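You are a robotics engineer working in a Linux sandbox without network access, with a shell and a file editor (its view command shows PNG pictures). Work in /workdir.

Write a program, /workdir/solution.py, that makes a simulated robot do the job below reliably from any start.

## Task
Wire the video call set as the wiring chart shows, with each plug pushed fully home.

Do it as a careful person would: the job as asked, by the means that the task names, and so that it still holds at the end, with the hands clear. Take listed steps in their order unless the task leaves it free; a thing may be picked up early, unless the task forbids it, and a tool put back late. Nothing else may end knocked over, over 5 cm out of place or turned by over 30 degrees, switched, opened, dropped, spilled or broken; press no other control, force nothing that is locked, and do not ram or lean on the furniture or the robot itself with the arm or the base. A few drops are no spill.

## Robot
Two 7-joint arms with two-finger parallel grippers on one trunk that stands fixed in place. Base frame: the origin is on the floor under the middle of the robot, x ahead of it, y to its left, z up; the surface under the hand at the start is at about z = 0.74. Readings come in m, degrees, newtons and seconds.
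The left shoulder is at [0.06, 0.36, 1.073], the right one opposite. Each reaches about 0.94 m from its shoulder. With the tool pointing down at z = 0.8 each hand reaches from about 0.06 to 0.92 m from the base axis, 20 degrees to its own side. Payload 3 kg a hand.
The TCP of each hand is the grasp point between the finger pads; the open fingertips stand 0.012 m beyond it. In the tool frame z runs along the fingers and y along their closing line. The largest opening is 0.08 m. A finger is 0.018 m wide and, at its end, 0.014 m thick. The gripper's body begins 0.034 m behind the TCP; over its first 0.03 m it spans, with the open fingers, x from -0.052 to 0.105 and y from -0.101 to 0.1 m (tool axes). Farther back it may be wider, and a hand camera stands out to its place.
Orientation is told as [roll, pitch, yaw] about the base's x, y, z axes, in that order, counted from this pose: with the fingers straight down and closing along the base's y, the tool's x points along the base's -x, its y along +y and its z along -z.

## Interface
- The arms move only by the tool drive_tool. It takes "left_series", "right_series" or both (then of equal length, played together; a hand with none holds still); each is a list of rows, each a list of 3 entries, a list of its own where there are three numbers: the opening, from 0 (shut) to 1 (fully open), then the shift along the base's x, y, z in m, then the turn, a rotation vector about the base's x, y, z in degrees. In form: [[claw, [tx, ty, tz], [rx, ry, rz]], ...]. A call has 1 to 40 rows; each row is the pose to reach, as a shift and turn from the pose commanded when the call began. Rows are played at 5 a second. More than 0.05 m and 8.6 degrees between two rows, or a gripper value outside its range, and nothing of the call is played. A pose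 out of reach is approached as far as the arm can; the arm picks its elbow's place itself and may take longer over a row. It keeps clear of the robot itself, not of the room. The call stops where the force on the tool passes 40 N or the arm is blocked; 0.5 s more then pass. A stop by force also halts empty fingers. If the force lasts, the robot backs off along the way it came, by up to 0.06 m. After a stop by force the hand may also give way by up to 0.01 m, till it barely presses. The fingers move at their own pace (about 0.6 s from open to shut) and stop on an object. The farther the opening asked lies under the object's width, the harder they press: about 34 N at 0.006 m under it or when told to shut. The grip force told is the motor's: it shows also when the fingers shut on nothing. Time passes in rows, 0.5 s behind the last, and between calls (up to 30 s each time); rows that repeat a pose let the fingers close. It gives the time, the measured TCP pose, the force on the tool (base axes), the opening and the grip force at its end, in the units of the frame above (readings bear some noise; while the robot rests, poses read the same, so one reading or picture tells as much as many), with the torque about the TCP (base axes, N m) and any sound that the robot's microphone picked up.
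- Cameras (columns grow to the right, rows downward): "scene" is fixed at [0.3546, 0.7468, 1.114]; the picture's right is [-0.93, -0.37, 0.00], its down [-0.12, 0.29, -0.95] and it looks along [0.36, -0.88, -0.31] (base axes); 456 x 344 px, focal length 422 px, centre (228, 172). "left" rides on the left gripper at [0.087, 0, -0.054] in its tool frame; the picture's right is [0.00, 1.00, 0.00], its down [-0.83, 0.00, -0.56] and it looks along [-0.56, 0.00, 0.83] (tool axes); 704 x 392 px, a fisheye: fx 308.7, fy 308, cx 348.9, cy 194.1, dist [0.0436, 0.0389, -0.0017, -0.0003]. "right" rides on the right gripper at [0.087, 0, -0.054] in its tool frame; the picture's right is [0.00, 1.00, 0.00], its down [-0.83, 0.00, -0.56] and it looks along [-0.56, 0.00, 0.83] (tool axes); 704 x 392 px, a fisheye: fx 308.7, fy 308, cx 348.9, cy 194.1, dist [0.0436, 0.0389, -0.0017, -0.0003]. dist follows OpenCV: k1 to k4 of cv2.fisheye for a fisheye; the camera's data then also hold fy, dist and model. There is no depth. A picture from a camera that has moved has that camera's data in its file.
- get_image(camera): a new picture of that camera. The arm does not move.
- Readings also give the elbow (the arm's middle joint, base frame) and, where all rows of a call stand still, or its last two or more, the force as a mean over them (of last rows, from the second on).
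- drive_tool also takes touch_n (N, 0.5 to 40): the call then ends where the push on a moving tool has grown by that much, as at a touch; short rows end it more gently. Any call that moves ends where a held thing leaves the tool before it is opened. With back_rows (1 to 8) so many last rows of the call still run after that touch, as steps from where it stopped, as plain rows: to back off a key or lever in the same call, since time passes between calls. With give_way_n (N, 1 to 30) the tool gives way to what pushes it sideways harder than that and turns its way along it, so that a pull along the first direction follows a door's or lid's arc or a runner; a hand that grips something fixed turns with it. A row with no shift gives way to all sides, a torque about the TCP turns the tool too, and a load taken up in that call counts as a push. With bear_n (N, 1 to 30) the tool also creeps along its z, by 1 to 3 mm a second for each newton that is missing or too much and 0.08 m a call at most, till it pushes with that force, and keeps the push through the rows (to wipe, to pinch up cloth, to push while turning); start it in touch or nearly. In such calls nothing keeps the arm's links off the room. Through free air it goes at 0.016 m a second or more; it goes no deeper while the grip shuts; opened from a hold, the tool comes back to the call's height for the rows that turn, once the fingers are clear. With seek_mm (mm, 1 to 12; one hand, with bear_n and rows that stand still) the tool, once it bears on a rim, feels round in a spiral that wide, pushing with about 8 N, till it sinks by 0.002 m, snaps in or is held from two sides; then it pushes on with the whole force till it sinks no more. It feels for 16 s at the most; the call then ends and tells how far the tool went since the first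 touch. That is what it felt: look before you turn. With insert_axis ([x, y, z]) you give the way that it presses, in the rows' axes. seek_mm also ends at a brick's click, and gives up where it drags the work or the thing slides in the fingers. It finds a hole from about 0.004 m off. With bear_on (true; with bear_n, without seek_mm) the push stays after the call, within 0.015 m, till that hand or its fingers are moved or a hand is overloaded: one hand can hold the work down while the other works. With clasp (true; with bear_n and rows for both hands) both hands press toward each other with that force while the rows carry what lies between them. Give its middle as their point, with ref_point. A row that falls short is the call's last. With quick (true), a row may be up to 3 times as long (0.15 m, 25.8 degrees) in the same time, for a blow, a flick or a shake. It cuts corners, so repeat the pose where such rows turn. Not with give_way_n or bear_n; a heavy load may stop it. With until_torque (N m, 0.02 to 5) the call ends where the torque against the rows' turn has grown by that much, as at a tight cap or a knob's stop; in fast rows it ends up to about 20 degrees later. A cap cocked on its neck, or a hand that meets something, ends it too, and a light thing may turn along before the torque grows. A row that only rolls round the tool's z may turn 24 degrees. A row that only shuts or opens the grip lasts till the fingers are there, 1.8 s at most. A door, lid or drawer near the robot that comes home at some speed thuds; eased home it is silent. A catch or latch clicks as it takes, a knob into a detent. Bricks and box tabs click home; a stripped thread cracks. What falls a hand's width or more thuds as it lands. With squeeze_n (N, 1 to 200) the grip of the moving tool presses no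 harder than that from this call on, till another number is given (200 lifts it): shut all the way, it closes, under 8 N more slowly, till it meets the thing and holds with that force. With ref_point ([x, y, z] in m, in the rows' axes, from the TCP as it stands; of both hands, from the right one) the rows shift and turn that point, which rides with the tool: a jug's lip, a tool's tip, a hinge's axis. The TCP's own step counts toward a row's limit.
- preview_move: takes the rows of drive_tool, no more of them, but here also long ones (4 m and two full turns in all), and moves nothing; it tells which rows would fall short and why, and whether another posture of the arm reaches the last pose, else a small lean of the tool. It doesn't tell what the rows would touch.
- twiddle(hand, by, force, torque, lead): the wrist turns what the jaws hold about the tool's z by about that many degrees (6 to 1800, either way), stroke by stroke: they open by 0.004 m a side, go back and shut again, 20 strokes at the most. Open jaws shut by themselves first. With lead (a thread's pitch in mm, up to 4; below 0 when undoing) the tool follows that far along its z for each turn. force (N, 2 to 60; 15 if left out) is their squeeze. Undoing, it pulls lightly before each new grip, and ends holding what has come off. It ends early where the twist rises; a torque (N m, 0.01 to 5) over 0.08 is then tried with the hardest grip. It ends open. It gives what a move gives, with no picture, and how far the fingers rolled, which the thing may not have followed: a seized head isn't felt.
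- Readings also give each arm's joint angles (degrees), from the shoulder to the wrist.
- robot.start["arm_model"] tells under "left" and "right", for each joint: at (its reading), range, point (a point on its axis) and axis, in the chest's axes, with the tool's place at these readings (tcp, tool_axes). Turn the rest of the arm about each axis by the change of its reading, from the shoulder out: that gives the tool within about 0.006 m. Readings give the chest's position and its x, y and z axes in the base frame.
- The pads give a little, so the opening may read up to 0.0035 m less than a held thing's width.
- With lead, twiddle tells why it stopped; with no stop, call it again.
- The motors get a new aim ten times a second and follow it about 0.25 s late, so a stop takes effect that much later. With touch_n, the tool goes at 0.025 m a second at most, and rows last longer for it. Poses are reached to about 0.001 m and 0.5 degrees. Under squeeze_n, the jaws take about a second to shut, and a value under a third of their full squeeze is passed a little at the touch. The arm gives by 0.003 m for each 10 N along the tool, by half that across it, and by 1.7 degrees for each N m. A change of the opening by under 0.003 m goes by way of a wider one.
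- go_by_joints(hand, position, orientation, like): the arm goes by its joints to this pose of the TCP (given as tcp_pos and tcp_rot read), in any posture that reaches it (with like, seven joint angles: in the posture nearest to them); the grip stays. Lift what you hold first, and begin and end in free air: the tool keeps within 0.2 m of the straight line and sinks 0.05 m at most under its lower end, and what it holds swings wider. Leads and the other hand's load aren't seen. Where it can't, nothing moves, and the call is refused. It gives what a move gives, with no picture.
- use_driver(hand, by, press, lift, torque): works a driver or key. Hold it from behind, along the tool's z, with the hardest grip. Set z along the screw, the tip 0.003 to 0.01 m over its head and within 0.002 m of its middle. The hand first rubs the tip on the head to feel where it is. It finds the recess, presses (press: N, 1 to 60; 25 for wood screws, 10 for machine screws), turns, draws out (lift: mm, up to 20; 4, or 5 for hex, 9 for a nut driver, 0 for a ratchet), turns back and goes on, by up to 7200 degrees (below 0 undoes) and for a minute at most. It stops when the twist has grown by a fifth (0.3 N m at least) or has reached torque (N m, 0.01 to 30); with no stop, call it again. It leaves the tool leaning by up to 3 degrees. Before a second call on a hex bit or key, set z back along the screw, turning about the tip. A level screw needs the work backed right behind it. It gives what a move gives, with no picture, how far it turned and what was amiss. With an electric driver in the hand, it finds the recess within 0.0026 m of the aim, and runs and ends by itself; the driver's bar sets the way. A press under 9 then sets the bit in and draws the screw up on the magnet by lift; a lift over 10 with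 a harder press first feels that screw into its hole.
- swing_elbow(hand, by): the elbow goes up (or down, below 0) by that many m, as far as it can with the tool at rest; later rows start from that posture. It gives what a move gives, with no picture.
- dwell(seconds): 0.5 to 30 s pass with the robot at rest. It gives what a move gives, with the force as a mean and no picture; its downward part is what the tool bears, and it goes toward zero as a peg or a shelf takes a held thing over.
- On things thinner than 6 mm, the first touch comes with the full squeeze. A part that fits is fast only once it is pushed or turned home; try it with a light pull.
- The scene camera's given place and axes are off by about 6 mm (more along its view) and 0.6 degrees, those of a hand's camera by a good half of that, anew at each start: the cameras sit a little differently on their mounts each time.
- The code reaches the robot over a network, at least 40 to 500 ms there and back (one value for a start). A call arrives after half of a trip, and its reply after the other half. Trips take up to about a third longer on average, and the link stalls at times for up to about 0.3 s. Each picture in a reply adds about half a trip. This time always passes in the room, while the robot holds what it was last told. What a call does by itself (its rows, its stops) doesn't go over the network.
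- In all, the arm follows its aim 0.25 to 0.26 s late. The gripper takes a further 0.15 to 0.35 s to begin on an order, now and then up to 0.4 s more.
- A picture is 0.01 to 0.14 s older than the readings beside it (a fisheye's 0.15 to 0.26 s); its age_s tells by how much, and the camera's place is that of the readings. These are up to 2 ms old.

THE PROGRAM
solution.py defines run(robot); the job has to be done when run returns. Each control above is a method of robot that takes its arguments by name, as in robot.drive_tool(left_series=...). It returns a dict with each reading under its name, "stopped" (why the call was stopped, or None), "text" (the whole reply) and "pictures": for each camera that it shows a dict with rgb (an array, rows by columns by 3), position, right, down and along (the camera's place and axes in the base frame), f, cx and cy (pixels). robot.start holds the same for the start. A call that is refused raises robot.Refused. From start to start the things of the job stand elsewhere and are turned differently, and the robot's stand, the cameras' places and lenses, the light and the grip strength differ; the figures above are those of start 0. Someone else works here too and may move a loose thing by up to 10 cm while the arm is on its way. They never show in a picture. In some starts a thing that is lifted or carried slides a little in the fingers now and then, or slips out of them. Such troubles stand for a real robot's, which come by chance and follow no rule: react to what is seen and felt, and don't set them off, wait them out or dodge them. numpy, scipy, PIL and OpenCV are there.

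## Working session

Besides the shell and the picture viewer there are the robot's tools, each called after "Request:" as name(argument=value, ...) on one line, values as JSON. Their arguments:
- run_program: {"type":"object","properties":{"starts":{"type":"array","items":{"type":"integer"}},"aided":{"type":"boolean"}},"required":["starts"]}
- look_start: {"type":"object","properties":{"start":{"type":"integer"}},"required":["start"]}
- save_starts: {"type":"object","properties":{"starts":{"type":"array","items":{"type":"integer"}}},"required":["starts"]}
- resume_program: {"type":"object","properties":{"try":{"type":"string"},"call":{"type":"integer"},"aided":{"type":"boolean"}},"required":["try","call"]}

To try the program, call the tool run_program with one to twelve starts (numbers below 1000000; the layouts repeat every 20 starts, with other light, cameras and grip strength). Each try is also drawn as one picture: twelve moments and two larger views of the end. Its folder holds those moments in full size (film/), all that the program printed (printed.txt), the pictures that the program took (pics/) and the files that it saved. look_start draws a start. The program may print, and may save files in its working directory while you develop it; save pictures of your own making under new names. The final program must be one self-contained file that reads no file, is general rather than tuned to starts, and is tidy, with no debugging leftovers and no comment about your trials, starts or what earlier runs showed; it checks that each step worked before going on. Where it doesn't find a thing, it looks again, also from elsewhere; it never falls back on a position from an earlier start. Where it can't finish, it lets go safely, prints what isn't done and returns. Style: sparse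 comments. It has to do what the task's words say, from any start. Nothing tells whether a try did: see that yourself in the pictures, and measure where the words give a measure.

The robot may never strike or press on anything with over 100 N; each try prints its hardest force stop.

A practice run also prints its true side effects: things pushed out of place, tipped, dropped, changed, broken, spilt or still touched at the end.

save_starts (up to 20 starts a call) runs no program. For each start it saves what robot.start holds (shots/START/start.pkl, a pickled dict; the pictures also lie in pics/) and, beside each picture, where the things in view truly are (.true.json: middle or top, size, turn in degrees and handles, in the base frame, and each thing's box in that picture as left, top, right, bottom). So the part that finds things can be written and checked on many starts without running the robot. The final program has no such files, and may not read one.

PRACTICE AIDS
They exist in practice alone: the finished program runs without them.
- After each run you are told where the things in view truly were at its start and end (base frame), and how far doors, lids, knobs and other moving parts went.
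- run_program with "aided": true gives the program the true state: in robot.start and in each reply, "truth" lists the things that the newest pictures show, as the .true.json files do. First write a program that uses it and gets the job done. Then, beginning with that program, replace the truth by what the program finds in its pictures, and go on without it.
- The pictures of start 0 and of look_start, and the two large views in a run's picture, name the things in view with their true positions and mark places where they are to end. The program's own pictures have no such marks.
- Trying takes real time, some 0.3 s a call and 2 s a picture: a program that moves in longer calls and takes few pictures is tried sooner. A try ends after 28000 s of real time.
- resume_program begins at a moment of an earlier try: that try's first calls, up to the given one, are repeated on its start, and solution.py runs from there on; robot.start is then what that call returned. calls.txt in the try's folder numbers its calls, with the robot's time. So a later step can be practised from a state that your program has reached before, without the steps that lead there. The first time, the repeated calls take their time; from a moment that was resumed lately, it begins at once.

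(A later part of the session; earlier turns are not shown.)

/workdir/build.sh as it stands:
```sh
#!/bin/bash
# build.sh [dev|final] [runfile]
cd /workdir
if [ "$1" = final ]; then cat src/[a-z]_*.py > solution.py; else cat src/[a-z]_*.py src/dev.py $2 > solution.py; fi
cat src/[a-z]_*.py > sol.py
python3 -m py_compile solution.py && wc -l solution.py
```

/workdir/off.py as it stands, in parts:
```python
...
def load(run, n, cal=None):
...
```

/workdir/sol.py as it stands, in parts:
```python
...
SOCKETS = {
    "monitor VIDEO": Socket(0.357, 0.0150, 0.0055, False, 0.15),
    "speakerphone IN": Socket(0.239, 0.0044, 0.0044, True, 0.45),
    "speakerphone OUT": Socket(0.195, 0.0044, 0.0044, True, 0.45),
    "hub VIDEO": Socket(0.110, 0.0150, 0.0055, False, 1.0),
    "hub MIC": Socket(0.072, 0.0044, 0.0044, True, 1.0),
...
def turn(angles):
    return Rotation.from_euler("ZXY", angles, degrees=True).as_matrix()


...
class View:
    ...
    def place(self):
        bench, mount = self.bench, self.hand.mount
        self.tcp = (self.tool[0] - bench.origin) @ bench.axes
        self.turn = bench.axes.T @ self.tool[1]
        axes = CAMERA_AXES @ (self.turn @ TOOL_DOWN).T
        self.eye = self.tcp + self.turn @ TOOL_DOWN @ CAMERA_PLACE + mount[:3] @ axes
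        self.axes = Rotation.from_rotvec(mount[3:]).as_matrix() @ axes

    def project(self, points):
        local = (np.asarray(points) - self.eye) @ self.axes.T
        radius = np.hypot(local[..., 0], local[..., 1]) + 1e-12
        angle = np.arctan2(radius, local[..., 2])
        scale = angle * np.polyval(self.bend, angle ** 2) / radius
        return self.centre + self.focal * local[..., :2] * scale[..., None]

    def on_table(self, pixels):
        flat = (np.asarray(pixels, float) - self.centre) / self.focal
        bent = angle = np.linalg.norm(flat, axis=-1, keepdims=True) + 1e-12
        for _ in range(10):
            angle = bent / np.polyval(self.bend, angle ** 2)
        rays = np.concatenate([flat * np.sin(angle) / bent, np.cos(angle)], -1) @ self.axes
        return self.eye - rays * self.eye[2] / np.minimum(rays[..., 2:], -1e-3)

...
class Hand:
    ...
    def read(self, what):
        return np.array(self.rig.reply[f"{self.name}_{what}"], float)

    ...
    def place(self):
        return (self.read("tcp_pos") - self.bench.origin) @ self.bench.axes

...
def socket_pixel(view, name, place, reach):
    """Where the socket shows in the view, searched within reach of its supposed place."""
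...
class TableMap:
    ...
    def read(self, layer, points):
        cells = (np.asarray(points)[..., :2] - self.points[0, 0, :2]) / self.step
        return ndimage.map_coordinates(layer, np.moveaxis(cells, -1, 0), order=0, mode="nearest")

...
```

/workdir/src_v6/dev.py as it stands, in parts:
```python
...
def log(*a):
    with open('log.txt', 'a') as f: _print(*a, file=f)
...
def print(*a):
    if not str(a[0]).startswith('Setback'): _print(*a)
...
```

Request:
run_program(starts=[79,78,68,55,66,74])

```text
start 79: the program ran to its end; ended at 46 s after 36 calls; force stops 0; side effects: none; picture: runs/027_start79/film.png
truly, at the start (base frame, m): black lead middle [0.672, 0.129, 0.743]; black plug middle [0.686, -0.132, 0.746], turned -177.0 degrees; black plug middle [0.658, 0.391, 0.746], turned 3.0 degrees; green lead middle [0.539, 0.137, 0.743]; green plug middle [0.561, -0.126, 0.746], turned -175.0 degrees; green plug middle [0.516, 0.4, 0.746], turned 5.0 degrees; red lead middle [0.593, 0.091, 0.743]; red plug middle [0.552, 0.349, 0.746], turned 9.0 degrees; red plug middle [0.63, -0.167, 0.746], turned -172.0 degrees; yellow lead middle [0.58, -0.02, 0.743]; yellow plug middle [0.561, 0.242, 0.746], turned 1.0 degrees; yellow plug middle [0.605, -0.283, 0.746], turned -176.0 degrees; white lead middle [0.49, -0.012, 0.743]; white plug middle [0.475, 0.249, 0.746], turned 3.0 degrees; white plug middle [0.504, -0.274, 0.746], turned -177.0 degrees
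truly, at the end (base frame, m): black lead middle [0.672, 0.129, 0.743]; black plug middle [0.686, -0.132, 0.746], turned -177.0 degrees; black plug middle [0.658, 0.391, 0.746], turned 3.0 degrees; green lead middle [0.539, 0.137, 0.743]; green plug middle [0.561, -0.126, 0.746], turned -175.0 degrees; green plug middle [0.516, 0.4, 0.746], turned 5.0 degrees; red lead middle [0.593, 0.091, 0.743]; red plug middle [0.552, 0.349, 0.746], turned 9.0 degrees; red plug middle [0.63, -0.167, 0.746], turned -172.0 degrees; yellow lead middle [0.58, -0.02, 0.743]; yellow plug middle [0.561, 0.242, 0.746], turned 1.0 degrees; yellow plug middle [0.605, -0.283, 0.746], turned -176.0 degrees; white lead middle [0.49, -0.012, 0.743]; white plug middle [0.475, 0.249, 0.746], turned 3.0 degrees; white plug middle [0.504, -0.274, 0.746], turned -177.0 degrees

start 78: the program ran to its end; ended at 47 s after 39 calls; force stops 0; side effects: none; picture: runs/027_start78/film.png
truly, at the start (base frame, m): black lead middle [0.656, 0.147, 0.743]; black plug middle [0.668, -0.114, 0.746], turned -177.0 degrees; black plug middle [0.643, 0.409, 0.746], turned 3.0 degrees; green lead middle [0.579, 0.14, 0.743]; green plug middle [0.552, -0.122, 0.746], turned 174.0 degrees; green plug middle [0.606, 0.403, 0.746], turned -6.0 degrees; red lead middle [0.601, -0.024, 0.744]; red plug middle [0.577, 0.237, 0.746], turned 7.0 degrees; red plug middle [0.616, -0.285, 0.746], turned -177.0 degrees; yellow lead middle [0.501, -0.004, 0.743]; yellow plug middle [0.474, 0.258, 0.746], turned 6.0 degrees; yellow plug middle [0.527, -0.266, 0.746], turned -174.0 degrees; white lead middle [0.427, -0.074, 0.743]; white plug middle [0.426, 0.187, 0.746], turned 0.0 degrees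; white plug middle [0.427, -0.336, 0.746], turned -180.0 degrees
truly, at the end (base frame, m): black lead middle [0.656, 0.147, 0.743]; black plug middle [0.668, -0.114, 0.746], turned -177.0 degrees; black plug middle [0.643, 0.409, 0.746], turned 3.0 degrees; green lead middle [0.579, 0.14, 0.743]; green plug middle [0.552, -0.122, 0.746], turned 174.0 degrees; green plug middle [0.606, 0.403, 0.746], turned -6.0 degrees; red lead middle [0.601, -0.024, 0.744]; red plug middle [0.577, 0.237, 0.746], turned 7.0 degrees; red plug middle [0.616, -0.285, 0.746], turned -177.0 degrees; yellow lead middle [0.501, -0.004, 0.743]; yellow plug middle [0.474, 0.258, 0.746], turned 6.0 degrees; yellow plug middle [0.527, -0.266, 0.746], turned -174.0 degrees; white lead middle [0.427, -0.074, 0.743]; white plug middle [0.426, 0.187, 0.746], turned 0.0 degrees; white plug middle [0.427, -0.336, 0.746], turned -180.0 degrees; wiring chart middle [0.942, 0.167, 0.896], turned -93.0 degrees

start 68: the program ran to its end; ended at 52 s after 39 calls; force stops 0; side effects: none; picture: runs/027_start68/film.png
truly, at the start (base frame, m): black lead middle [0.65, 0.029, 0.743]; black plug middle [0.646, -0.231, 0.746], turned -179.0 degrees; black plug middle [0.65, 0.289, 0.746], turned 2.0 degrees; green lead middle [0.634, 0.162, 0.744]; green plug middle [0.687, -0.094, 0.746], turned -163.0 degrees; green plug middle [0.617, 0.426, 0.746], turned 3.0 degrees; red lead middle [0.55, -0.094, 0.744]; red plug middle [0.575, 0.166, 0.746], turned -5.0 degrees; red plug middle [0.513, -0.353, 0.746], turned 168.0 degrees; yellow lead middle [0.512, -0.206, 0.743]; yellow plug middle [0.474, 0.055, 0.746], turned 8.0 degrees; yellow plug middle [0.549, -0.467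, 0.746], turned -172.0 degrees; white lead middle [0.462, 0.034, 0.743]; white plug middle [0.459, 0.295, 0.746], turned 1.0 degrees; white plug middle [0.464, -0.228, 0.746], turned -179.0 degrees
truly, at the end (base frame, m): black lead middle [0.65, 0.029, 0.743]; black plug middle [0.646, -0.231, 0.746], turned -179.0 degrees; black plug middle [0.65, 0.289, 0.746], turned 2.0 degrees; green lead middle [0.634, 0.162, 0.744]; green plug middle [0.687, -0.094, 0.746], turned -163.0 degrees; green plug middle [0.617, 0.426, 0.746], turned 3.0 degrees; red lead middle [0.55, -0.094, 0.744]; red plug middle [0.575, 0.166, 0.746], turned -5.0 degrees; red plug middle [0.513, -0.353, 0.746], turned 168.0 degrees; yellow lead middle [0.512, -0.206, 0.743]; yellow plug middle [0.474, 0.055, 0.746], turned 8.0 degrees; yellow plug middle [0.549, -0.467, 0.746], turned -172.0 degrees; white lead middle [0.462, 0.034, 0.743]; white plug middle [0.459, 0.295, 0.746], turned 1.0 degrees; white plug middle [0.464, -0.228, 0.746], turned -179.0 degrees

start 55: the program ran to its end; ended at 45 s after 36 calls; force stops 0; side effects: none; picture: runs/027_start55/film.png
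truly, at the start (base frame, m): black lead middle [0.643, 0.08, 0.743]; black plug middle [0.62, -0.18, 0.746], turned 172.0 degrees; black plug middle [0.654, 0.342, 0.746], turned -2.0 degrees; green lead middle [0.516, 0.158, 0.743]; green plug middle [0.532, -0.105, 0.746], turned -175.0 degrees; green plug middle [0.501, 0.421, 0.746], turned 2.0 degrees; red lead middle [0.648, -0.072, 0.743]; red plug middle [0.67, 0.188, 0.746], turned -5.0 degrees; red plug middle [0.625, -0.334, 0.746], turned 173.0 degrees; yellow lead middle [0.493, 0.018, 0.743]; yellow plug middle [0.476, 0.28, 0.746], turned 10.0 degrees; yellow plug middle [0.491, -0.245, 0.746], turned 180.0 degrees; white lead middle [0.467, 0.006, 0.744]; white plug middle [0.429, 0.255, 0.746], turned -5.0 degrees; white plug middle [0.537, -0.242, 0.746], turned -171.0 degrees
truly, at the end (base frame, m): black lead middle [0.643, 0.08, 0.743]; black plug middle [0.62, -0.18, 0.746], turned 172.0 degrees; black plug middle [0.654, 0.342, 0.746], turned -2.0 degrees; green lead middle [0.516, 0.158, 0.743]; green plug middle [0.532, -0.105, 0.746], turned -175.0 degrees; green plug middle [0.501, 0.421, 0.746], turned 2.0 degrees; red lead middle [0.648, -0.072, 0.743]; red plug middle [0.67, 0.188, 0.746], turned -5.0 degrees; red plug middle [0.625, -0.334, 0.746], turned 173.0 degrees; yellow lead middle [0.493, 0.018, 0.743]; yellow plug middle [0.476, 0.28, 0.746], turned 10.0 degrees; yellow plug middle [0.491, -0.245, 0.746], turned 180.0 degrees; white lead middle [0.467, 0.006, 0.744]; white plug middle [0.429, 0.255, 0.746], turned -5.0 degrees; white plug middle [0.537, -0.242, 0.746], turned -171.0 degrees

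start 66: the program ran to its end; ended at 46 s after 33 calls; force stops 0; side effects: none; picture: runs/027_start66/film.png
truly, at the start (base frame, m): black lead middle [0.662, -0.101, 0.743]; black plug middle [0.714, -0.358, 0.746], turned -168.0 degrees; black plug middle [0.621, 0.157, 0.746], turned 6.0 degrees; green lead middle [0.596, 0.024, 0.743]; green plug middle [0.572, -0.239, 0.746], turned 176.0 degrees; green plug middle [0.62, 0.287, 0.746], turned -5.0 degrees; red lead middle [0.579, -0.109, 0.745]; red plug middle [0.558, 0.146, 0.746], turned -10.0 degrees; red plug middle [0.648, -0.359, 0.746], turned -166.0 degrees; yellow lead middle [0.615, -0.231, 0.745]; yellow plug middle [0.651, 0.024, 0.748], turned -18.0 degrees; yellow plug middle [0.601, -0.491, 0.746], turned 173.0 degrees; white lead middle [0.472, -0.153, 0.743]; white plug middle [0.468, 0.108, 0.746], turned 1.0 degrees; white plug middle [0.476, -0.415, 0.746], turned -179.0 degrees
truly, at the end (base frame, m): black lead middle [0.662, -0.101, 0.743]; black plug middle [0.714, -0.358, 0.746], turned -168.0 degrees; black plug middle [0.621, 0.157, 0.746], turned 6.0 degrees; green lead middle [0.596, 0.024, 0.743]; green plug middle [0.572, -0.239, 0.746], turned 176.0 degrees; green plug middle [0.62, 0.287, 0.746], turned -5.0 degrees; red lead middle [0.579, -0.109, 0.745]; red plug middle [0.558, 0.146, 0.746], turned -10.0 degrees; red plug middle [0.648, -0.359, 0.746], turned -166.0 degrees; yellow lead middle [0.615, -0.231, 0.745]; yellow plug middle [0.651, 0.024, 0.748], turned -18.0 degrees; yellow plug middle [0.601, -0.491, 0.746], turned 173.0 degrees; white lead middle [0.472, -0.153, 0.743]; white plug middle [0.468, 0.108, 0.746], turned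 1.0 degrees; white plug middle [0.476, -0.415, 0.746], turned -179.0 degrees; wiring chart middle [0.982, -0.024, 0.896], turned -95.0 degrees

start 74: the program ran to its end; ended at 48 s after 33 calls; force stops 0; side effects: none; picture: runs/027_start74/film.png
truly, at the start (base frame, m): black lead middle [0.726, -0.03, 0.743]; black plug middle [0.715, -0.291, 0.746], turned 178.0 degrees; black plug middle [0.737, 0.231, 0.746], turned -2.0 degrees; green lead middle [0.66, 0.094, 0.743]; green plug middle [0.635, -0.169, 0.746], turned 174.0 degrees; green plug middle [0.686, 0.357, 0.746], turned -6.0 degrees; red lead middle [0.686, -0.101, 0.743]; red plug middle [0.687, 0.16, 0.746], turned 0.0 degrees; red plug middle [0.685, -0.363, 0.746], turned 180.0 degrees; yellow lead middle [0.587, -0.226, 0.743]; yellow plug middle [0.595, 0.037, 0.746], turned -2.0 degrees; yellow plug middle [0.579, -0.49, 0.746], turned 178.0 degrees; white lead middle [0.563, 0.033, 0.743]; white plug middle [0.585, 0.294, 0.746], turned -5.0 degrees; white plug middle [0.541, -0.228, 0.746], turned 175.0 degrees
truly, at the end (base frame, m): black lead middle [0.726, -0.03, 0.743]; black plug middle [0.715, -0.291, 0.746], turned 178.0 degrees; black plug middle [0.737, 0.231, 0.746], turned -2.0 degrees; green lead middle [0.66, 0.094, 0.743]; green plug middle [0.635, -0.169, 0.746], turned 174.0 degrees; green plug middle [0.686, 0.357, 0.746], turned -6.0 degrees; red lead middle [0.686, -0.101, 0.743]; red plug middle [0.687, 0.16, 0.746], turned 0.0 degrees; red plug middle [0.685, -0.363, 0.746], turned 180.0 degrees; yellow lead middle [0.587, -0.226, 0.743]; yellow plug middle [0.595, 0.037, 0.746], turned -2.0 degrees; yellow plug middle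 [0.579, -0.49, 0.746], turned 178.0 degrees; white lead middle [0.563, 0.033, 0.743]; white plug middle [0.585, 0.294, 0.746], turned -5.0 degrees; white plug middle [0.541, -0.228, 0.746], turned 175.0 degrees; wiring chart middle [1.041, 0.057, 0.896], turned -85.0 degrees
```

```bash
cd /workdir && cat > cal.py <<'EOF'
import glob,re,json,sys,numpy as np
O=json.load(open('origins.json'))
for f in sorted(sum([glob.glob(f'/workdir/runs/{p}/log.txt') for p in sys.argv[1:]],[]),key=lambda f:int(re.search(r'start(\d+)',f)[1])):
    L=open(f).read(); a=L.index('adjust'); s=int(re.search(r'start(\d+)',f)[1])
    M=re.findall(r'adjust (\S+) \[(.*?)\] (\S+) mounts \[(.*?)\] \[(.*?)\] counts (\[.*?\]) maxshift (\S+)',L); m=M[-1]
    v=lambda t:np.array([float(x) for x in t.split()])
    J=np.array([v(m_) for m_ in re.findall(r' J \[(.*?)\]',L)])
    print(f[14:25],len(M),m[0],'err',((v(m[1])-[*O[str(s%20)],.74])*1e3).round(1),'yaw',m[2],'mL',(v(m[3])[:3]*1e3).round(1),'mR',(v(m[4])[:3]*1e3).round(1),'mincount',min(eval(m[5])),'shift',m[6],'J6',J[:,5].min(),'J5',abs(J[:,4]).max(),'oor',L.count('out of reach'))
EOF
python3 cal.py '027_*' '025_start7[489]' '025_start6[68]' 023_start55; tail -12 runs/027_start68/log.txt | cut -c1-200
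```

```text
027_start55 2 0.183 err [-0.3 -0.3  0.2] yaw 0.038 mL [-1.2 -3.  -5.4] mR [ 2.5  2.1 -6.2] mincount 2 shift 0.0003 J6 10.0 J5 51.0 oor 0
023_start55 2 0.133 err [ 0.  -0.1  0.3] yaw -0.069 mL [-0.5 -3.  -5.1] mR [ 4.2  1.4 -6. ] mincount 2 shift 0.0008 J6 -22.0 J5 110.0 oor 0
027_start66 2 0.108 err [-0.2 -0.3  0.6] yaw 0.0 mL [ 0.9  1.  -0.8] mR [-1.   0.9  4.5] mincount 2 shift 0.0004 J6 15.0 J5 40.0 oor 0
025_start66 2 0.153 err [-0.4 -0.1  0.7] yaw -0.0 mL [ 1.   0.5 -0.8] mR [-0.7  0.4  4.5] mincount 2 shift 0.0003 J6 -26.0 J5 99.0 oor 0
027_start68 2 0.135 err [-0.2 -0.4  0.1] yaw 0.002 mL [-0.6  1.7 -0.6] mR [0.7 4.3 0.5] mincount 2 shift 0.0003 J6 11.0 J5 47.0 oor 0
025_start68 2 0.091 err [-0.1 -0.1 -0.5] yaw 0.054 mL [-0.   1.5 -0.2] mR [0.9 4.1 1.1] mincount 2 shift 0.0008 J6 -22.0 J5 124.0 oor 0
027_start74 2 0.102 err [-0.1 -0.1  0.1] yaw 0.021 mL [2.2 2.1 4.7] mR [-1.6 -0.5  3.8] mincount 2 shift 0.0001 J6 20.0 J5 33.0 oor 0
025_start74 2 0.085 err [-0.3 -0.5  0.3] yaw -0.001 mL [1.7 2.1 4.6] mR [-1.7 -1.   3.4] mincount 2 shift 0.0004 J6 -8.0 J5 56.0 oor 0
027_start78 2 0.164 err [ 0.5 -0.3 -0.4] yaw 0.094 mL [-1.7  1.2  1.1] mR [-2.6 -2.1 -0.1] mincount 2 shift 0.0007 J6 11.0 J5 46.0 oor 0
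025_start78 2 0.2 err [0.3 0.5 0.4] yaw -0.07 mL [-0.1  1.4  0.9] mR [-0.9 -2.5 -0.4] mincount 2 shift 0.0007 J6 -26.0 J5 122.0 oor 0
027_start79 2 0.11 err [-0.3 -0.6  0.2] yaw -0.061 mL [ 2. -2. -2.] mR [ 0.5 -0.6  2.4] mincount 2 shift 0.0005 J6 15.0 J5 41.0 oor 0
025_start79 2 0.155 err [ 0.1 -0.2  0.1] yaw -0.004 mL [ 2.4 -2.8 -1.5] mR [ 0.7 -0.8  2.7] mincount 2 shift 0.0007 J6 -33.0 J5 134.0 oor 482
  . 39.1 r [-0.0641 -0.2401  0.0902] [  0.1  -0.1 -14. ] err [ 0.9 -0.1  0.2] F [-0.4, 0.1, 0.2] gap 0.0799 J [ -4  25   9 130 -24  12  27]    
  . view 13 right
  . 40.9 r [-0.0648 -0.3504  0.0908] [  0.1  -0.1 -14. ] err [ 0.2 -0.4  0.8] F [0.1, 0.2, -0.8] gap 0.0799 J [-21  25  14 131 -22  11  13]    
  . view 14 right
adjust 0.133 [ 0.6976 -0.0422  0.74  ] 0.003 mounts [-0.0006  0.0016 -0.0004 -0.0039 -0.0033 -0.0046] [ 0.0004  0.0044  0.0006  0.0012 -0.0006 -0.0009] counts [2, 4, 6, 9, 9, 11, 10, 11, 9, 9, 6, 3, 3
adjust 0.135 [ 0.6975 -0.0422  0.7401] 0.002 mounts [-0.0006  0.0017 -0.0006 -0.0038 -0.0033 -0.0049] [ 0.0007  0.0043  0.0005  0.0016  0.0004 -0.0011] counts [2, 4, 6, 8, 9, 11, 10, 11, 9, 9, 6, 3, 3
  . 45.2 l [-0.1298  0.2819  0.2814] [ 0.1  0.1 20. ] err [0.2 1.9 1.4] F [0.1, 0.9, 0.4] gap 0.0802 J [ -9  11  22 111   1  79  13]    
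  . 45.2 r [-0.131  -0.2777  0.2812] [-0.  0. 20.] err [-1.   2.3  1.2] F [-0.7, 0.1, 0.4] gap 0.0799 J [-22   9  27 113  -2  79   6]    
  . elbow left [ -9.  11.  22. 111.   1.  79.  13.] [0.1956 0.348  1.3687] [-0.1297  0.2819  0.2814]
  . elbow right [-22.   9.  27. 113.  -2.  79.   6.] [ 0.1869 -0.3708  1.3744] [-0.1309 -0.278   0.281 ]
  . view 15 left
  . view 16 right
```

```bash
cd /workdir && sed -n 1,25p off.py | cut -c1-220; cat > k3.py <<'EOF'
import off,glob,re,json,numpy as np,sol as S
from scipy.optimize import least_squares
O=json.load(open('origins.json'))
for old,new in (('023_start55','027_start55'),('025_start78','027_start78'),('025_start68','027_start68'),('025_start66','027_start66'),('025_start74','027_start74')):
    s=int(old.split('start')[1]); n=len(glob.glob(f'runs/{old}/view*.pkl'))
    V=[off.load(old,i) for i in range(17,n+1)]
    for k,name in enumerate(('left','right')):
        obs=[]
        for v in V:
            if v.hand.name!=name: continue
            v.bench.origin=np.r_[O[str(s%20)],.74]; v.bench.yaw=0; v.place()
            for nm,so in S.SOCKETS.items():
                p=np.array([0,so.y,.026]); px=S.socket_pixel(v,nm,p,.004) if nm.startswith(('hub','power')) else None
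                if px is not None: obs.append((v,p,px))
        m_old=obs[0][0].hand.mount.copy(); m_new=off.load(new,15+k).hand.mount.copy()
        def f(m):
            e=[]
            for v,p,px in obs: v.hand.mount=m; v.place(); e.append(v.project(p)-px)
            return np.ravel(e)
        best=least_squares(f,m_old,loss='soft_l1',f_scale=.4,x_scale=.001).x
        v=obs[0][0]; keep=v.tool; v.tool=(v.bench.origin+[-.15,.1,.064],S.turn([0,0,-12]),.08); v.hand.mount=best; v.place(); px=v.project([-.15,.1,0.]); E=[]
        for m in (m_old,m_new): v.hand.mount=m; v.place(); E.append(((v.on_table(px)-[-.15,.1,0])*1e3)[:2].round(1))
        v.tool=keep
        print(s,name,len(obs),'px old/new/best',[round(float(np.median(abs(f(m)))),2) for m in (m_old,m_new,best)],'plug err old',E[0],'new',E[1])
EOF
python3 k3.py
```

```text
import pickle, glob, types, numpy as np, cv2, os
os.system('cat /workdir/src/[a-z]_*.py > /workdir/sol.py')
from sol import *
np.set_printoptions(precision=4, suppress=True, linewidth=220)
def load(run, n, cal=None):
    d = pickle.load(open(f'/workdir/runs/{run}/view{n:03d}.pkl','rb'))
    c = d if cal is None else pickle.load(open(f'/workdir/runs/{run}/view{cal:03d}.pkl','rb'))
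    b = Bench(); b.__dict__.update(c['bench'])
    if b.front is None or not np.isfinite(b.front): b.front, b.left, b.right = -.308, .587, -.603
    h = types.SimpleNamespace(bench=b, mount=c['mount'], name=d['name'], side=1 if d['name']=='left' else -1, base_pose=lambda: d['tool'])
    p = dict(d['pic']); p['rgb'] = cv2.imdecode(p['rgb'], 1)
    v = View(h, p); v.truth = d['truth']; v.n = n; v.tag = d.get('tag')
    return v
def nviews(run): return len(glob.glob(f'/workdir/runs/{run}/view*.pkl'))
def raw(v): return np.ascontiguousarray(v.rgb[::-1, ::-1]).astype(np.uint8)
def mont(ims, cols, name='a', labels=None):
    H = max(i.shape[0] for i in ims); W = max(i.shape[1] for i in ims)
    out = np.zeros(((len(ims)+cols-1)//cols*(H+2), cols*(W+2), 3), np.uint8)
    for k, im in enumerate(ims):
        im = np.ascontiguousarray(np.clip(im, 0, 255).astype(np.uint8))
        if im.ndim == 2: im = np.dstack([im]*3)
        if labels: cv2.putText(im, str(labels[k]), (3, 12), 0, .4, (255, 0, 255), 1)
        r, c = divmod(k, cols); out[r*(H+2):r*(H+2)+im.shape[0], c*(W+2):c*(W+2)+im.shape[1]] = im
    cv2.imwrite(f'/workdir/v/{name}.png', out[..., ::-1])
def true_plugs(v):
55 left 51 px old/new/best [0.55, 0.32, 0.33] plug err old [ 0.4 -0.2] new [ 0.2 -0.3]
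55 right 3 px old/new/best [0.43, 0.43, 0.0] plug err old [-3.   2.9] new [-2.8  2.1]
78 left 39 px old/new/best [0.82, 0.39, 0.23] plug err old [0.7 1. ] new [ 0.2 -0.2]
78 right 8 px old/new/best [0.83, 0.29, 0.19] plug err old [30.   1.4] new [29.4  0.4]
68 left 11 px old/new/best [0.55, 0.42, 0.1] plug err old [-0.8  0.6] new [-0.3  0.3]
68 right 51 px old/new/best [0.39, 0.29, 0.14] plug err old [-0.3  0.1] new [-0.1 -0.2]
66 left 13 px old/new/best [0.85, 0.59, 0.12] plug err old [ 0.8 -0.6] new [ 0.8 -0.6]
66 right 22 px old/new/best [0.47, 0.23, 0.08] plug err old [0.4 0.2] new [ 0.3 -0. ]
74 left 13 px old/new/best [0.37, 0.26, 0.14] plug err old [ 0.3 -0.4] new [ 0.1 -0. ]
74 right 23 px old/new/best [0.59, 0.12, 0.09] plug err old [-0.  -0.9] new [ 0.  -0.7]
```

```bash
cd /workdir && ./build.sh dev && python3 mock.py 8; grep -A12 CRASH /tmp/mock/log.txt; cp solution.py sol_v7.py && rm -rf src_v7 && cp -r src src_v7
```

```text
1424 solution.py
All five leads are wired as the chart shows.
```

Request:
run_program(starts=[80,82,83,85,88,90,91,95,96,98,99,89])

```text
start 80: the program ran to its end; ended at 1450 s after 662 calls; force stops 0; side effects: none; picture: runs/028_start80/film.png
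truly, at the start (base frame, m): black lead middle [0.739, 0.013, 0.743]; black plug middle [0.766, -0.246, 0.746], turned -174.0 degrees; black plug middle [0.713, 0.274, 0.746], turned 6.0 degrees; green lead middle [0.614, 0.022, 0.743]; green plug middle [0.609, -0.242, 0.746], turned 178.0 degrees; green plug middle [0.619, 0.286, 0.746], turned -1.0 degrees; red lead middle [0.677, -0.024, 0.743]; red plug middle [0.676, 0.238, 0.746], turned 0.0 degrees; red plug middle [0.677, -0.285, 0.746], turned -180.0 degrees; yellow lead middle [0.553, -0.117, 0.743]; yellow plug middle [0.586, 0.143, 0.746], turned -8.0 degrees; yellow plug middle [0.533, -0.38, 0.746], turned 177.0 degrees; white lead middle [0.547, 0.009, 0.744]; white plug middle [0.542, 0.266, 0.746], turned -1.0 degrees; white plug middle [0.643, -0.218, 0.747], turned -132.0 degrees
truly, at the end (base frame, m): black lead middle [0.653, 0.238, 0.75]; black plug middle [0.78, 0.118, 0.766], turned -90.0 degrees; black plug middle [0.78, 0.365, 0.766], turned -90.0 degrees; green lead middle [0.655, 0.168, 0.752]; green plug middle [0.783, 0.044, 0.766], turned -90.0 degrees; green plug middle [0.783, 0.247, 0.766], turned -90.0 degrees; red lead middle [0.659, -0.14, 0.751]; red plug middle [0.78, -0.028, 0.766], turned -90.0 degrees; red plug middle [0.78, -0.185, 0.766], turned -90.0 degrees; yellow lead middle [0.655, -0.181, 0.75]; yellow plug middle [0.782, -0.064, 0.766], turned -90.0 degrees; yellow plug middle [0.782, -0.269, 0.766], turned -90.0 degrees; white lead middle [0.66, -0.244, 0.753]; white plug middle [0.781, -0.1, 0.767], turned -90.0 degrees; white plug middle [0.781, -0.395, 0.766], turned -90.0 degrees
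All five leads are wired as the chart shows.

start 82: the program ran to its end; ended at 1026 s after 424 calls; force stops 0; side effects: none; picture: runs/028_start82/film.png
truly, at the start (base frame, m): black lead middle [0.733, 0.067, 0.743]; black plug middle [0.727, -0.194, 0.746], turned 179.0 degrees; black plug middle [0.738, 0.329, 0.746], turned -1.0 degrees; green lead middle [0.689, 0.197, 0.743]; green plug middle [0.641, -0.062, 0.746], turned 169.0 degrees; green plug middle [0.738, 0.456, 0.746], turned -11.0 degrees; red lead middle [0.684, -0.14, 0.743]; red plug middle [0.699, 0.121, 0.746], turned -3.0 degrees; red plug middle [0.669, -0.401, 0.746], turned 177.0 degrees; yellow lead middle [0.616, -0.107, 0.743]; yellow plug middle [0.598, 0.155, 0.746], turned 4.0 degrees; yellow plug middle [0.634, -0.37, 0.746], turned -176.0 degrees; white lead middle [0.522, 0.003, 0.743]; white plug middle [0.531, 0.265, 0.746], turned -2.0 degrees; white plug middle [0.513, -0.259, 0.746], turned 178.0 degrees
truly, at the end (base frame, m): black lead middle [0.652, 0.238, 0.751]; black plug middle [0.78, 0.118, 0.767], turned -90.0 degrees; black plug middle [0.78, 0.365, 0.766], turned -90.0 degrees; green lead middle [0.656, 0.169, 0.752]; green plug middle [0.783, 0.044, 0.766], turned -90.0 degrees; green plug middle [0.783, 0.247, 0.766], turned -90.0 degrees; red lead middle [0.661, -0.135, 0.754]; red plug middle [0.78, -0.028, 0.766], turned -90.0 degrees; red plug middle [0.781, -0.185, 0.766], turned -90.0 degrees; yellow lead middle [0.659, -0.175, 0.752]; yellow plug middle [0.782, -0.065, 0.766], turned -89.0 degrees; yellow plug middle [0.782, -0.269, 0.766], turned -90.0 degrees; white lead middle [0.675, -0.266, 0.751];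 white plug middle [0.781, -0.1, 0.766], turned -90.0 degrees; white plug middle [0.781, -0.395, 0.767], turned -90.0 degrees
All five leads are wired as the chart shows.

start 83: the program ran to its end; ended at 1212 s after 561 calls; force stops 1, the hardest at 40 N; side effects: none; picture: runs/028_start83/film.png
truly, at the start (base frame, m): black lead middle [0.668, 0.253, 0.743]; black plug middle [0.648, -0.007, 0.746], turned 171.0 degrees; black plug middle [0.678, 0.515, 0.746], turned -2.0 degrees; green lead middle [0.631, 0.155, 0.743]; green plug middle [0.692, -0.102, 0.746], turned -168.0 degrees; green plug middle [0.57, 0.412, 0.746], turned 13.0 degrees; red lead middle [0.676, -0.011, 0.743]; red plug middle [0.714, 0.247, 0.746], turned -9.0 degrees; red plug middle [0.633, -0.27, 0.746], turned 171.0 degrees; yellow lead middle [0.516, 0.067, 0.743]; yellow plug middle [0.525, 0.33, 0.746], turned -2.0 degrees; yellow plug middle [0.507, -0.196, 0.746], turned 178.0 degrees; white lead middle [0.575, -0.038, 0.743]; white plug middle [0.577, 0.224, 0.746], turned 0.0 degrees; white plug middle [0.573, -0.3, 0.746], turned 180.0 degrees
truly, at the end (base frame, m): black lead middle [0.603, 0.336, 0.75]; black plug middle [0.73, 0.218, 0.766], turned -90.0 degrees; black plug middle [0.73, 0.465, 0.766], turned -90.0 degrees; green lead middle [0.602, 0.253, 0.752]; green plug middle [0.733, 0.144, 0.766], turned -90.0 degrees; green plug middle [0.733, 0.347, 0.766], turned -90.0 degrees; red lead middle [0.603, -0.029, 0.752]; red plug middle [0.73, 0.072, 0.766], turned -90.0 degrees; red plug middle [0.731, -0.085, 0.766], turned -90.0 degrees; yellow lead middle [0.599, -0.064, 0.75]; yellow plug middle [0.732, 0.036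, 0.766], turned -90.0 degrees; yellow plug middle [0.733, -0.169, 0.766], turned -90.0 degrees; white lead middle [0.628, -0.114, 0.755]; white plug middle [0.731, 0.0, 0.766], turned -90.0 degrees; white plug middle [0.731, -0.295, 0.766], turned -90.0 degrees
All five leads are wired as the chart shows.

start 85: the program ran to its end; ended at 1678 s after 834 calls; force stops 0; side effects: none; picture: runs/028_start85/film.png
truly, at the start (base frame, m): black lead middle [0.71, 0.012, 0.743]; black plug middle [0.768, -0.231, 0.75], turned -144.0 degrees; black plug middle [0.702, 0.27, 0.746], turned 9.0 degrees; green lead middle [0.729, 0.161, 0.743]; green plug middle [0.754, -0.102, 0.746], turned -175.0 degrees; green plug middle [0.706, 0.424, 0.746], turned 5.0 degrees; red lead middle [0.737, -0.167, 0.745]; red plug middle [0.663, 0.078, 0.746], turned 25.0 degrees; red plug middle [0.752, -0.423, 0.746], turned -174.0 degrees; yellow lead middle [0.699, -0.229, 0.744]; yellow plug middle [0.76, 0.027, 0.747], turned -17.0 degrees; yellow plug middle [0.638, -0.485, 0.746], turned 167.0 degrees; white lead middle [0.526, -0.109, 0.743]; white plug middle [0.52, 0.152, 0.746], turned 1.0 degrees; white plug middle [0.531, -0.371, 0.746], turned -179.0 degrees
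truly, at the end (base frame, m): black lead middle [0.663, 0.159, 0.752]; black plug middle [0.78, 0.068, 0.766], turned -90.0 degrees; black plug middle [0.78, 0.315, 0.766], turned -90.0 degrees; green lead middle [0.671, 0.13, 0.751]; green plug middle [0.783, -0.006, 0.766], turned -90.0 degrees; green plug middle [0.783, 0.197, 0.766], turned -90.0 degrees; red lead middle [0.66, -0.179, 0.752]; red plug middle [0.78, -0.078, 0.766], turned -90.0 degrees; red plug middle [0.78, -0.235, 0.766], turned -90.0 degrees; yellow lead middle [0.661, -0.203, 0.753]; yellow plug middle [0.782, -0.114, 0.766], turned -90.0 degrees; yellow plug middle [0.783, -0.319, 0.766], turned -90.0 degrees; white lead middle [0.66, -0.298, 0.753]; white plug middle [0.781, -0.15, 0.767], turned -90.0 degrees; white plug middle [0.781, -0.445, 0.767], turned -90.0 degrees
All five leads are wired as the chart shows.

start 88: the program ran to its end; ended at 1019 s after 499 calls; force stops 0; side effects: none; picture: runs/028_start88/film.png
truly, at the start (base frame, m): black lead middle [0.65, 0.029, 0.743]; black plug middle [0.646, -0.231, 0.746], turned -179.0 degrees; black plug middle [0.65, 0.289, 0.746], turned 2.0 degrees; green lead middle [0.634, 0.162, 0.744]; green plug middle [0.687, -0.094, 0.746], turned -163.0 degrees; green plug middle [0.617, 0.426, 0.746], turned 3.0 degrees; red lead middle [0.55, -0.094, 0.744]; red plug middle [0.575, 0.166, 0.746], turned -5.0 degrees; red plug middle [0.513, -0.353, 0.746], turned 168.0 degrees; yellow lead middle [0.512, -0.206, 0.743]; yellow plug middle [0.474, 0.055, 0.746], turned 8.0 degrees; yellow plug middle [0.549, -0.467, 0.746], turned -172.0 degrees; white lead middle [0.462, 0.034, 0.743]; white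 plug middle [0.459, 0.295, 0.746], turned 1.0 degrees; white plug middle [0.464, -0.228, 0.746], turned -179.0 degrees; wiring chart middle [0.969, 0.035, 0.896], turned -90.0 degrees
truly, at the end (base frame, m): black lead middle [0.553, 0.185, 0.751]; black plug middle [0.68, 0.068, 0.767], turned -90.0 degrees; black plug middle [0.68, 0.315, 0.766], turned -90.0 degrees; green lead middle [0.564, 0.13, 0.755]; green plug middle [0.683, -0.006, 0.766], turned 90.0 degrees; green plug middle [0.683, 0.197, 0.766], turned 90.0 degrees; red lead middle [0.562, -0.204, 0.755]; red plug middle [0.68, -0.078, 0.766], turned -90.0 degrees; red plug middle [0.68, -0.235, 0.767], turned -89.0 degrees; yellow lead middle [0.552, -0.217, 0.751]; yellow plug middle [0.682, -0.114, 0.767], turned -89.0 degrees; yellow plug middle [0.682, -0.319, 0.766], turned -90.0 degrees; white lead middle [0.563, -0.29, 0.753]; white plug middle [0.681, -0.15, 0.766], turned -90.0 degrees; white plug middle [0.681, -0.445, 0.766], turned -90.0 degrees
All five leads are wired as the chart shows.

start 90: the program ran to its end; ended at 1334 s after 568 calls; force stops 1, the hardest at 40 N; side effects: none; picture: runs/028_start90/film.png
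truly, at the start (base frame, m): black lead middle [0.658, 0.075, 0.743]; black plug middle [0.671, -0.186, 0.746], turned -177.0 degrees; black plug middle [0.644, 0.337, 0.746], turned 3.0 degrees; green lead middle [0.596, -0.06, 0.743]; green plug middle [0.55, -0.319, 0.746], turned 165.0 degrees; green plug middle [0.618, 0.203, 0.746], turned -7.0 degrees; red lead middle [0.712, -0.192, 0.743]; red plug middle [0.717, 0.069, 0.746], turned -1.0 degrees; red plug middle [0.706, -0.454, 0.746], turned 179.0 degrees; yellow lead middle [0.597, -0.237, 0.744]; yellow plug middle [0.538, 0.016, 0.746], turned 7.0 degrees; yellow plug middle [0.636, -0.493, 0.746], turned 180.0 degrees; white lead middle [0.509, -0.025, 0.743]; white plug middle [0.551, 0.233, 0.746], turned -9.0 degrees; white plug middle [0.466, -0.284, 0.746], turned 171.0 degrees
truly, at the end (base frame, m): black lead middle [0.602, 0.188, 0.752]; black plug middle [0.73, 0.068, 0.766], turned -90.0 degrees; black plug middle [0.73, 0.315, 0.766], turned -90.0 degrees; green lead middle [0.61, 0.125, 0.751]; green plug middle [0.733, -0.006, 0.766], turned -90.0 degrees; green plug middle [0.733, 0.197, 0.766], turned -90.0 degrees; red lead middle [0.614, -0.189, 0.753]; red plug middle [0.73, -0.078, 0.767], turned -90.0 degrees; red plug middle [0.73, -0.235, 0.766], turned -89.0 degrees; yellow lead middle [0.606, -0.226, 0.751]; yellow plug middle [0.732, -0.114, 0.766], turned -89.0 degrees; yellow plug middle [0.732, -0.319, 0.766], turned -90.0 degrees; white lead middle [0.639, -0.292, 0.756]; white plug middle [0.731, -0.15, 0.767], turned -87.0 degrees; white plug middle [0.731, -0.445, 0.766], turned -90.0 degrees
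All five leads are wired as the chart shows.

start 91: the program ran to its end; ended at 970 s after 482 calls; force stops 0; side effects: none; picture: runs/028_start91/film.png
truly, at the start (base frame, m): black lead middle [0.726, 0.055, 0.743]; black plug middle [0.703, -0.205, 0.746], turned 175.0 degrees; black plug middle [0.748, 0.316, 0.746], turned -4.0 degrees; green lead middle [0.702, 0.153, 0.743]; green plug middle [0.656, -0.105, 0.746], turned 165.0 degrees; green plug middle [0.714, 0.415, 0.746], turned 1.0 degrees; red lead middle [0.654, -0.05, 0.743]; red plug middle [0.668, 0.207, 0.746], turned -13.0 degrees; red plug middle [0.66, -0.309, 0.746], turned 175.0 degrees; yellow lead middle [0.556, -0.023, 0.743]; yellow plug middle [0.527, 0.238, 0.746], turned 8.0 degrees; yellow plug middle [0.585, -0.285, 0.746], turned -173.0 degrees; white lead middle [0.533, -0.147, 0.743]; white plug middle [0.515, 0.113, 0.746], turned -1.0 degrees; white plug middle [0.551, -0.407, 0.746], turned -178.0 degrees
truly, at the end (base frame, m): black lead middle [0.653, 0.236, 0.751]; black plug middle [0.78, 0.118, 0.766], turned -90.0 degrees; black plug middle [0.78, 0.365, 0.766], turned -90.0 degrees; green lead middle [0.664, 0.175, 0.753]; green plug middle [0.783, 0.044, 0.766], turned -90.0 degrees; green plug middle [0.783, 0.247, 0.766], turned -90.0 degrees; red lead middle [0.66, -0.142, 0.752]; red plug middle [0.78, -0.028, 0.766], turned -90.0 degrees; red plug middle [0.78, -0.185, 0.766], turned -90.0 degrees; yellow lead middle [0.651, -0.173, 0.75]; yellow plug middle [0.783, -0.064, 0.766], turned -90.0 degrees; yellow plug middle [0.782, -0.269, 0.766], turned -90.0 degrees; white lead middle [0.661, -0.248, 0.754]; white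 plug middle [0.781, -0.1, 0.767], turned -89.0 degrees; white plug middle [0.781, -0.395, 0.767], turned -89.0 degrees
All five leads are wired as the chart shows.

start 95: the program ran to its end; ended at 1307 s after 611 calls; force stops 1, the hardest at 40 N; side effects: none; picture: runs/028_start95/film.png
truly, at the start (base frame, m): black lead middle [0.643, 0.08, 0.743]; black plug middle [0.62, -0.18, 0.746], turned 172.0 degrees; black plug middle [0.654, 0.342, 0.746], turned -2.0 degrees; green lead middle [0.516, 0.158, 0.743]; green plug middle [0.532, -0.105, 0.746], turned -175.0 degrees; green plug middle [0.501, 0.421, 0.746], turned 2.0 degrees; red lead middle [0.648, -0.072, 0.743]; red plug middle [0.67, 0.188, 0.746], turned -5.0 degrees; red plug middle [0.625, -0.334, 0.746], turned 173.0 degrees; yellow lead middle [0.493, 0.018, 0.743]; yellow plug middle [0.476, 0.28, 0.746], turned 10.0 degrees; yellow plug middle [0.491, -0.245, 0.746], turned 180.0 degrees; white lead middle [0.467, 0.006, 0.744]; white plug middle [0.429, 0.255, 0.746], turned -5.0 degrees; white plug middle [0.537, -0.242, 0.746], turned -171.0 degrees
truly, at the end (base frame, m): black lead middle [0.553, 0.34, 0.75]; black plug middle [0.68, 0.218, 0.766], turned -90.0 degrees; black plug middle [0.68, 0.465, 0.766], turned -90.0 degrees; green lead middle [0.56, 0.258, 0.751]; green plug middle [0.683, 0.144, 0.766], turned -90.0 degrees; green plug middle [0.683, 0.347, 0.766], turned -90.0 degrees; red lead middle [0.637, -0.061, 0.75]; red plug middle [0.68, 0.072, 0.766], turned 90.0 degrees; red plug middle [0.68, -0.085, 0.767], turned -90.0 degrees; yellow lead middle [0.554, -0.075, 0.75]; yellow plug middle [0.683, 0.036, 0.766], turned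 -90.0 degrees; yellow plug middle [0.683, -0.169, 0.766], turned -90.0 degrees; white lead middle [0.631, -0.15, 0.753]; white plug middle [0.681, 0.0, 0.767], turned -90.0 degrees; white plug middle [0.681, -0.295, 0.766], turned -90.0 degrees
All five leads are wired as the chart shows.

start 96: the program ran to its end; ended at 921 s after 424 calls; force stops 0; side effects: none; picture: runs/028_start96/film.png
truly, at the start (base frame, m): black lead middle [0.728, 0.034, 0.743]; black plug middle [0.72, -0.227, 0.746], turned 178.0 degrees; black plug middle [0.736, 0.295, 0.746], turned -2.0 degrees; green lead middle [0.605, 0.043, 0.743]; green plug middle [0.637, -0.218, 0.746], turned -171.0 degrees; green plug middle [0.556, 0.3, 0.746], turned 10.0 degrees; red lead middle [0.699, -0.232, 0.743]; red plug middle [0.679, 0.029, 0.746], turned 4.0 degrees; red plug middle [0.718, -0.493, 0.746], turned -176.0 degrees; yellow lead middle [0.564, -0.175, 0.743]; yellow plug middle [0.596, 0.084, 0.747], turned -16.0 degrees; yellow plug middle [0.551, -0.437, 0.746], turned 174.0 degrees; white lead middle [0.586, 0.023, 0.745]; white plug middle [0.614, 0.282, 0.746], turned -3.0 degrees; white plug middle [0.548, -0.236, 0.747], turned 169.0 degrees
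truly, at the end (base frame, m): black lead middle [0.653, 0.187, 0.751]; black plug middle [0.78, 0.068, 0.767], turned -90.0 degrees; black plug middle [0.78, 0.315, 0.766], turned -90.0 degrees; green lead middle [0.658, 0.12, 0.751]; green plug middle [0.783, -0.006, 0.766], turned -90.0 degrees; green plug middle [0.783, 0.197, 0.765], turned -90.0 degrees; red lead middle [0.671, -0.193, 0.756]; red plug middle [0.78, -0.078, 0.767], turned -90.0 degrees; red plug middle [0.78, -0.235, 0.766], turned -90.0 degrees; yellow lead middle [0.662, -0.185, 0.753]; yellow plug middle [0.782, -0.115, 0.766], turned -89.0 degrees; yellow plug middle [0.782, -0.319, 0.766], turned -90.0 degrees; white lead middle [0.701, -0.295, 0.756]; white plug middle [0.781, -0.15, 0.766], turned -89.0 degrees; white plug middle [0.781, -0.445, 0.766], turned -90.0 degrees
All five leads are wired as the chart shows.

start 98: the program ran to its end; ended at 1239 s after 631 calls; force stops 1, the hardest at 40 N; side effects: none; picture: runs/028_start98/film.png
truly, at the start (base frame, m): black lead middle [0.656, 0.147, 0.743]; black plug middle [0.668, -0.114, 0.746], turned -177.0 degrees; black plug middle [0.643, 0.409, 0.746], turned 3.0 degrees; green lead middle [0.579, 0.14, 0.743]; green plug middle [0.552, -0.122, 0.746], turned 174.0 degrees; green plug middle [0.606, 0.403, 0.746], turned -6.0 degrees; red lead middle [0.601, -0.024, 0.744]; red plug middle [0.577, 0.237, 0.746], turned 7.0 degrees; red plug middle [0.616, -0.285, 0.746], turned -177.0 degrees; yellow lead middle [0.501, -0.004, 0.743]; yellow plug middle [0.474, 0.258, 0.746], turned 6.0 degrees; yellow plug middle [0.527, -0.266, 0.746], turned -174.0 degrees; white lead middle [0.427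, -0.074, 0.743]; white plug middle [0.426, 0.187, 0.746], turned 0.0 degrees; white plug middle [0.427, -0.336, 0.746], turned -180.0 degrees
truly, at the end (base frame, m): black lead middle [0.552, 0.289, 0.753]; black plug middle [0.68, 0.168, 0.766], turned -90.0 degrees; black plug middle [0.68, 0.415, 0.766], turned -90.0 degrees; green lead middle [0.556, 0.215, 0.75]; green plug middle [0.683, 0.094, 0.766], turned -90.0 degrees; green plug middle [0.683, 0.297, 0.766], turned -90.0 degrees; red lead middle [0.559, -0.085, 0.753]; red plug middle [0.68, 0.022, 0.767], turned -90.0 degrees; red plug middle [0.68, -0.135, 0.765], turned -90.0 degrees; yellow lead middle [0.551, -0.116, 0.75]; yellow plug middle [0.682, -0.014, 0.766], turned -90.0 degrees; yellow plug middle [0.682, -0.219, 0.766], turned -90.0 degrees; white lead middle [0.561, -0.197, 0.754]; white plug middle [0.681, -0.05, 0.766], turned -90.0 degrees; white plug middle [0.68, -0.345, 0.767], turned -90.0 degrees
All five leads are wired as the chart shows.

start 99: the program ran to its end; ended at 1293 s after 543 calls; force stops 3, the hardest at 40 N; side effects: none; picture: runs/028_start99/film.png
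truly, at the start (base frame, m): black lead middle [0.672, 0.129, 0.743]; black plug middle [0.686, -0.132, 0.746], turned -177.0 degrees; black plug middle [0.658, 0.391, 0.746], turned 3.0 degrees; green lead middle [0.539, 0.137, 0.743]; green plug middle [0.561, -0.126, 0.746], turned -175.0 degrees; green plug middle [0.516, 0.4, 0.746], turned 5.0 degrees; red lead middle [0.593, 0.091, 0.743]; red plug middle [0.552, 0.349, 0.746], turned 9.0 degrees; red plug middle [0.63, -0.167, 0.746], turned -172.0 degrees; yellow lead middle [0.58, -0.02, 0.743]; yellow plug middle [0.561, 0.242, 0.746], turned 1.0 degrees; yellow plug middle [0.605, -0.283, 0.746], turned -176.0 degrees; white lead middle [0.49, -0.012, 0.743]; white plug middle [0.475, 0.249, 0.746], turned 3.0 degrees; white plug middle [0.504, -0.274, 0.746], turned -177.0 degrees
truly, at the end (base frame, m): black lead middle [0.602, 0.34, 0.751]; black plug middle [0.73, 0.218, 0.766], turned -90.0 degrees; black plug middle [0.73, 0.465, 0.766], turned -90.0 degrees; green lead middle [0.598, 0.245, 0.752]; green plug middle [0.733, 0.144, 0.766], turned -90.0 degrees; green plug middle [0.733, 0.347, 0.766], turned -90.0 degrees; red lead middle [0.609, -0.048, 0.754]; red plug middle [0.73, 0.072, 0.766], turned -90.0 degrees; red plug middle [0.731, -0.085, 0.766], turned -90.0 degrees; yellow lead middle [0.605, -0.063, 0.753]; yellow plug middle [0.733, 0.036, 0.766], turned -90.0 degrees; yellow plug middle [0.732, -0.169, 0.766], turned -90.0 degrees; white lead middle [0.611, -0.14, 0.753]; white plug middle [0.731, 0.0, 0.766], turned -90.0 degrees; white plug middle [0.731, -0.295, 0.766], turned -90.0 degrees
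All five leads are wired as the chart shows.

start 89: the program ran to its end; ended at 1434 s after 673 calls; force stops 0; side effects: none; picture: runs/028_start89/film.png
truly, at the start (base frame, m): black lead middle [0.659, 0.025, 0.744]; black plug middle [0.682, -0.233, 0.746], turned -172.0 degrees; black plug middle [0.641, 0.284, 0.746], turned 3.0 degrees; green lead middle [0.583, 0.084, 0.743]; green plug middle [0.585, -0.18, 0.746], turned -179.0 degrees; green plug middle [0.58, 0.348, 0.746], turned 1.0 degrees; red lead middle [0.669, -0.021, 0.745]; red plug middle [0.707, 0.236, 0.746], turned -10.0 degrees; red plug middle [0.619, -0.276, 0.746], turned 161.0 degrees; yellow lead middle [0.562, -0.18, 0.743]; yellow plug middle [0.52, 0.08, 0.746], turned 9.0 degrees; yellow plug middle [0.604, -0.44, 0.746], turned -171.0 degrees; white lead middle [0.477, -0.025, 0.743]; white plug middle [0.485, 0.236, 0.746], turned -2.0 degrees; white plug middle [0.468, -0.287, 0.746], turned 178.0 degrees
truly, at the end (base frame, m): black lead middle [0.603, 0.238, 0.749]; black plug middle [0.73, 0.118, 0.765], turned -90.0 degrees; black plug middle [0.73, 0.365, 0.766], turned -90.0 degrees; green lead middle [0.62, 0.114, 0.75]; green plug middle [0.733, 0.044, 0.766], turned -90.0 degrees; green plug middle [0.733, 0.247, 0.766], turned -90.0 degrees; red lead middle [0.639, -0.115, 0.753]; red plug middle [0.731, -0.028, 0.766], turned 90.0 degrees; red plug middle [0.73, -0.185, 0.766], turned -90.0 degrees; yellow lead middle [0.603, -0.173, 0.751]; yellow plug middle [0.732, -0.064, 0.766], turned -90.0 degrees; yellow plug middle [0.733, -0.269, 0.766], turned -90.0 degrees; white lead middle [0.61, -0.246, 0.752]; white plug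 middle [0.731, -0.1, 0.765], turned -90.0 degrees; white plug middle [0.731, -0.395, 0.766], turned -90.0 degrees
All five leads are wired as the chart shows.
```

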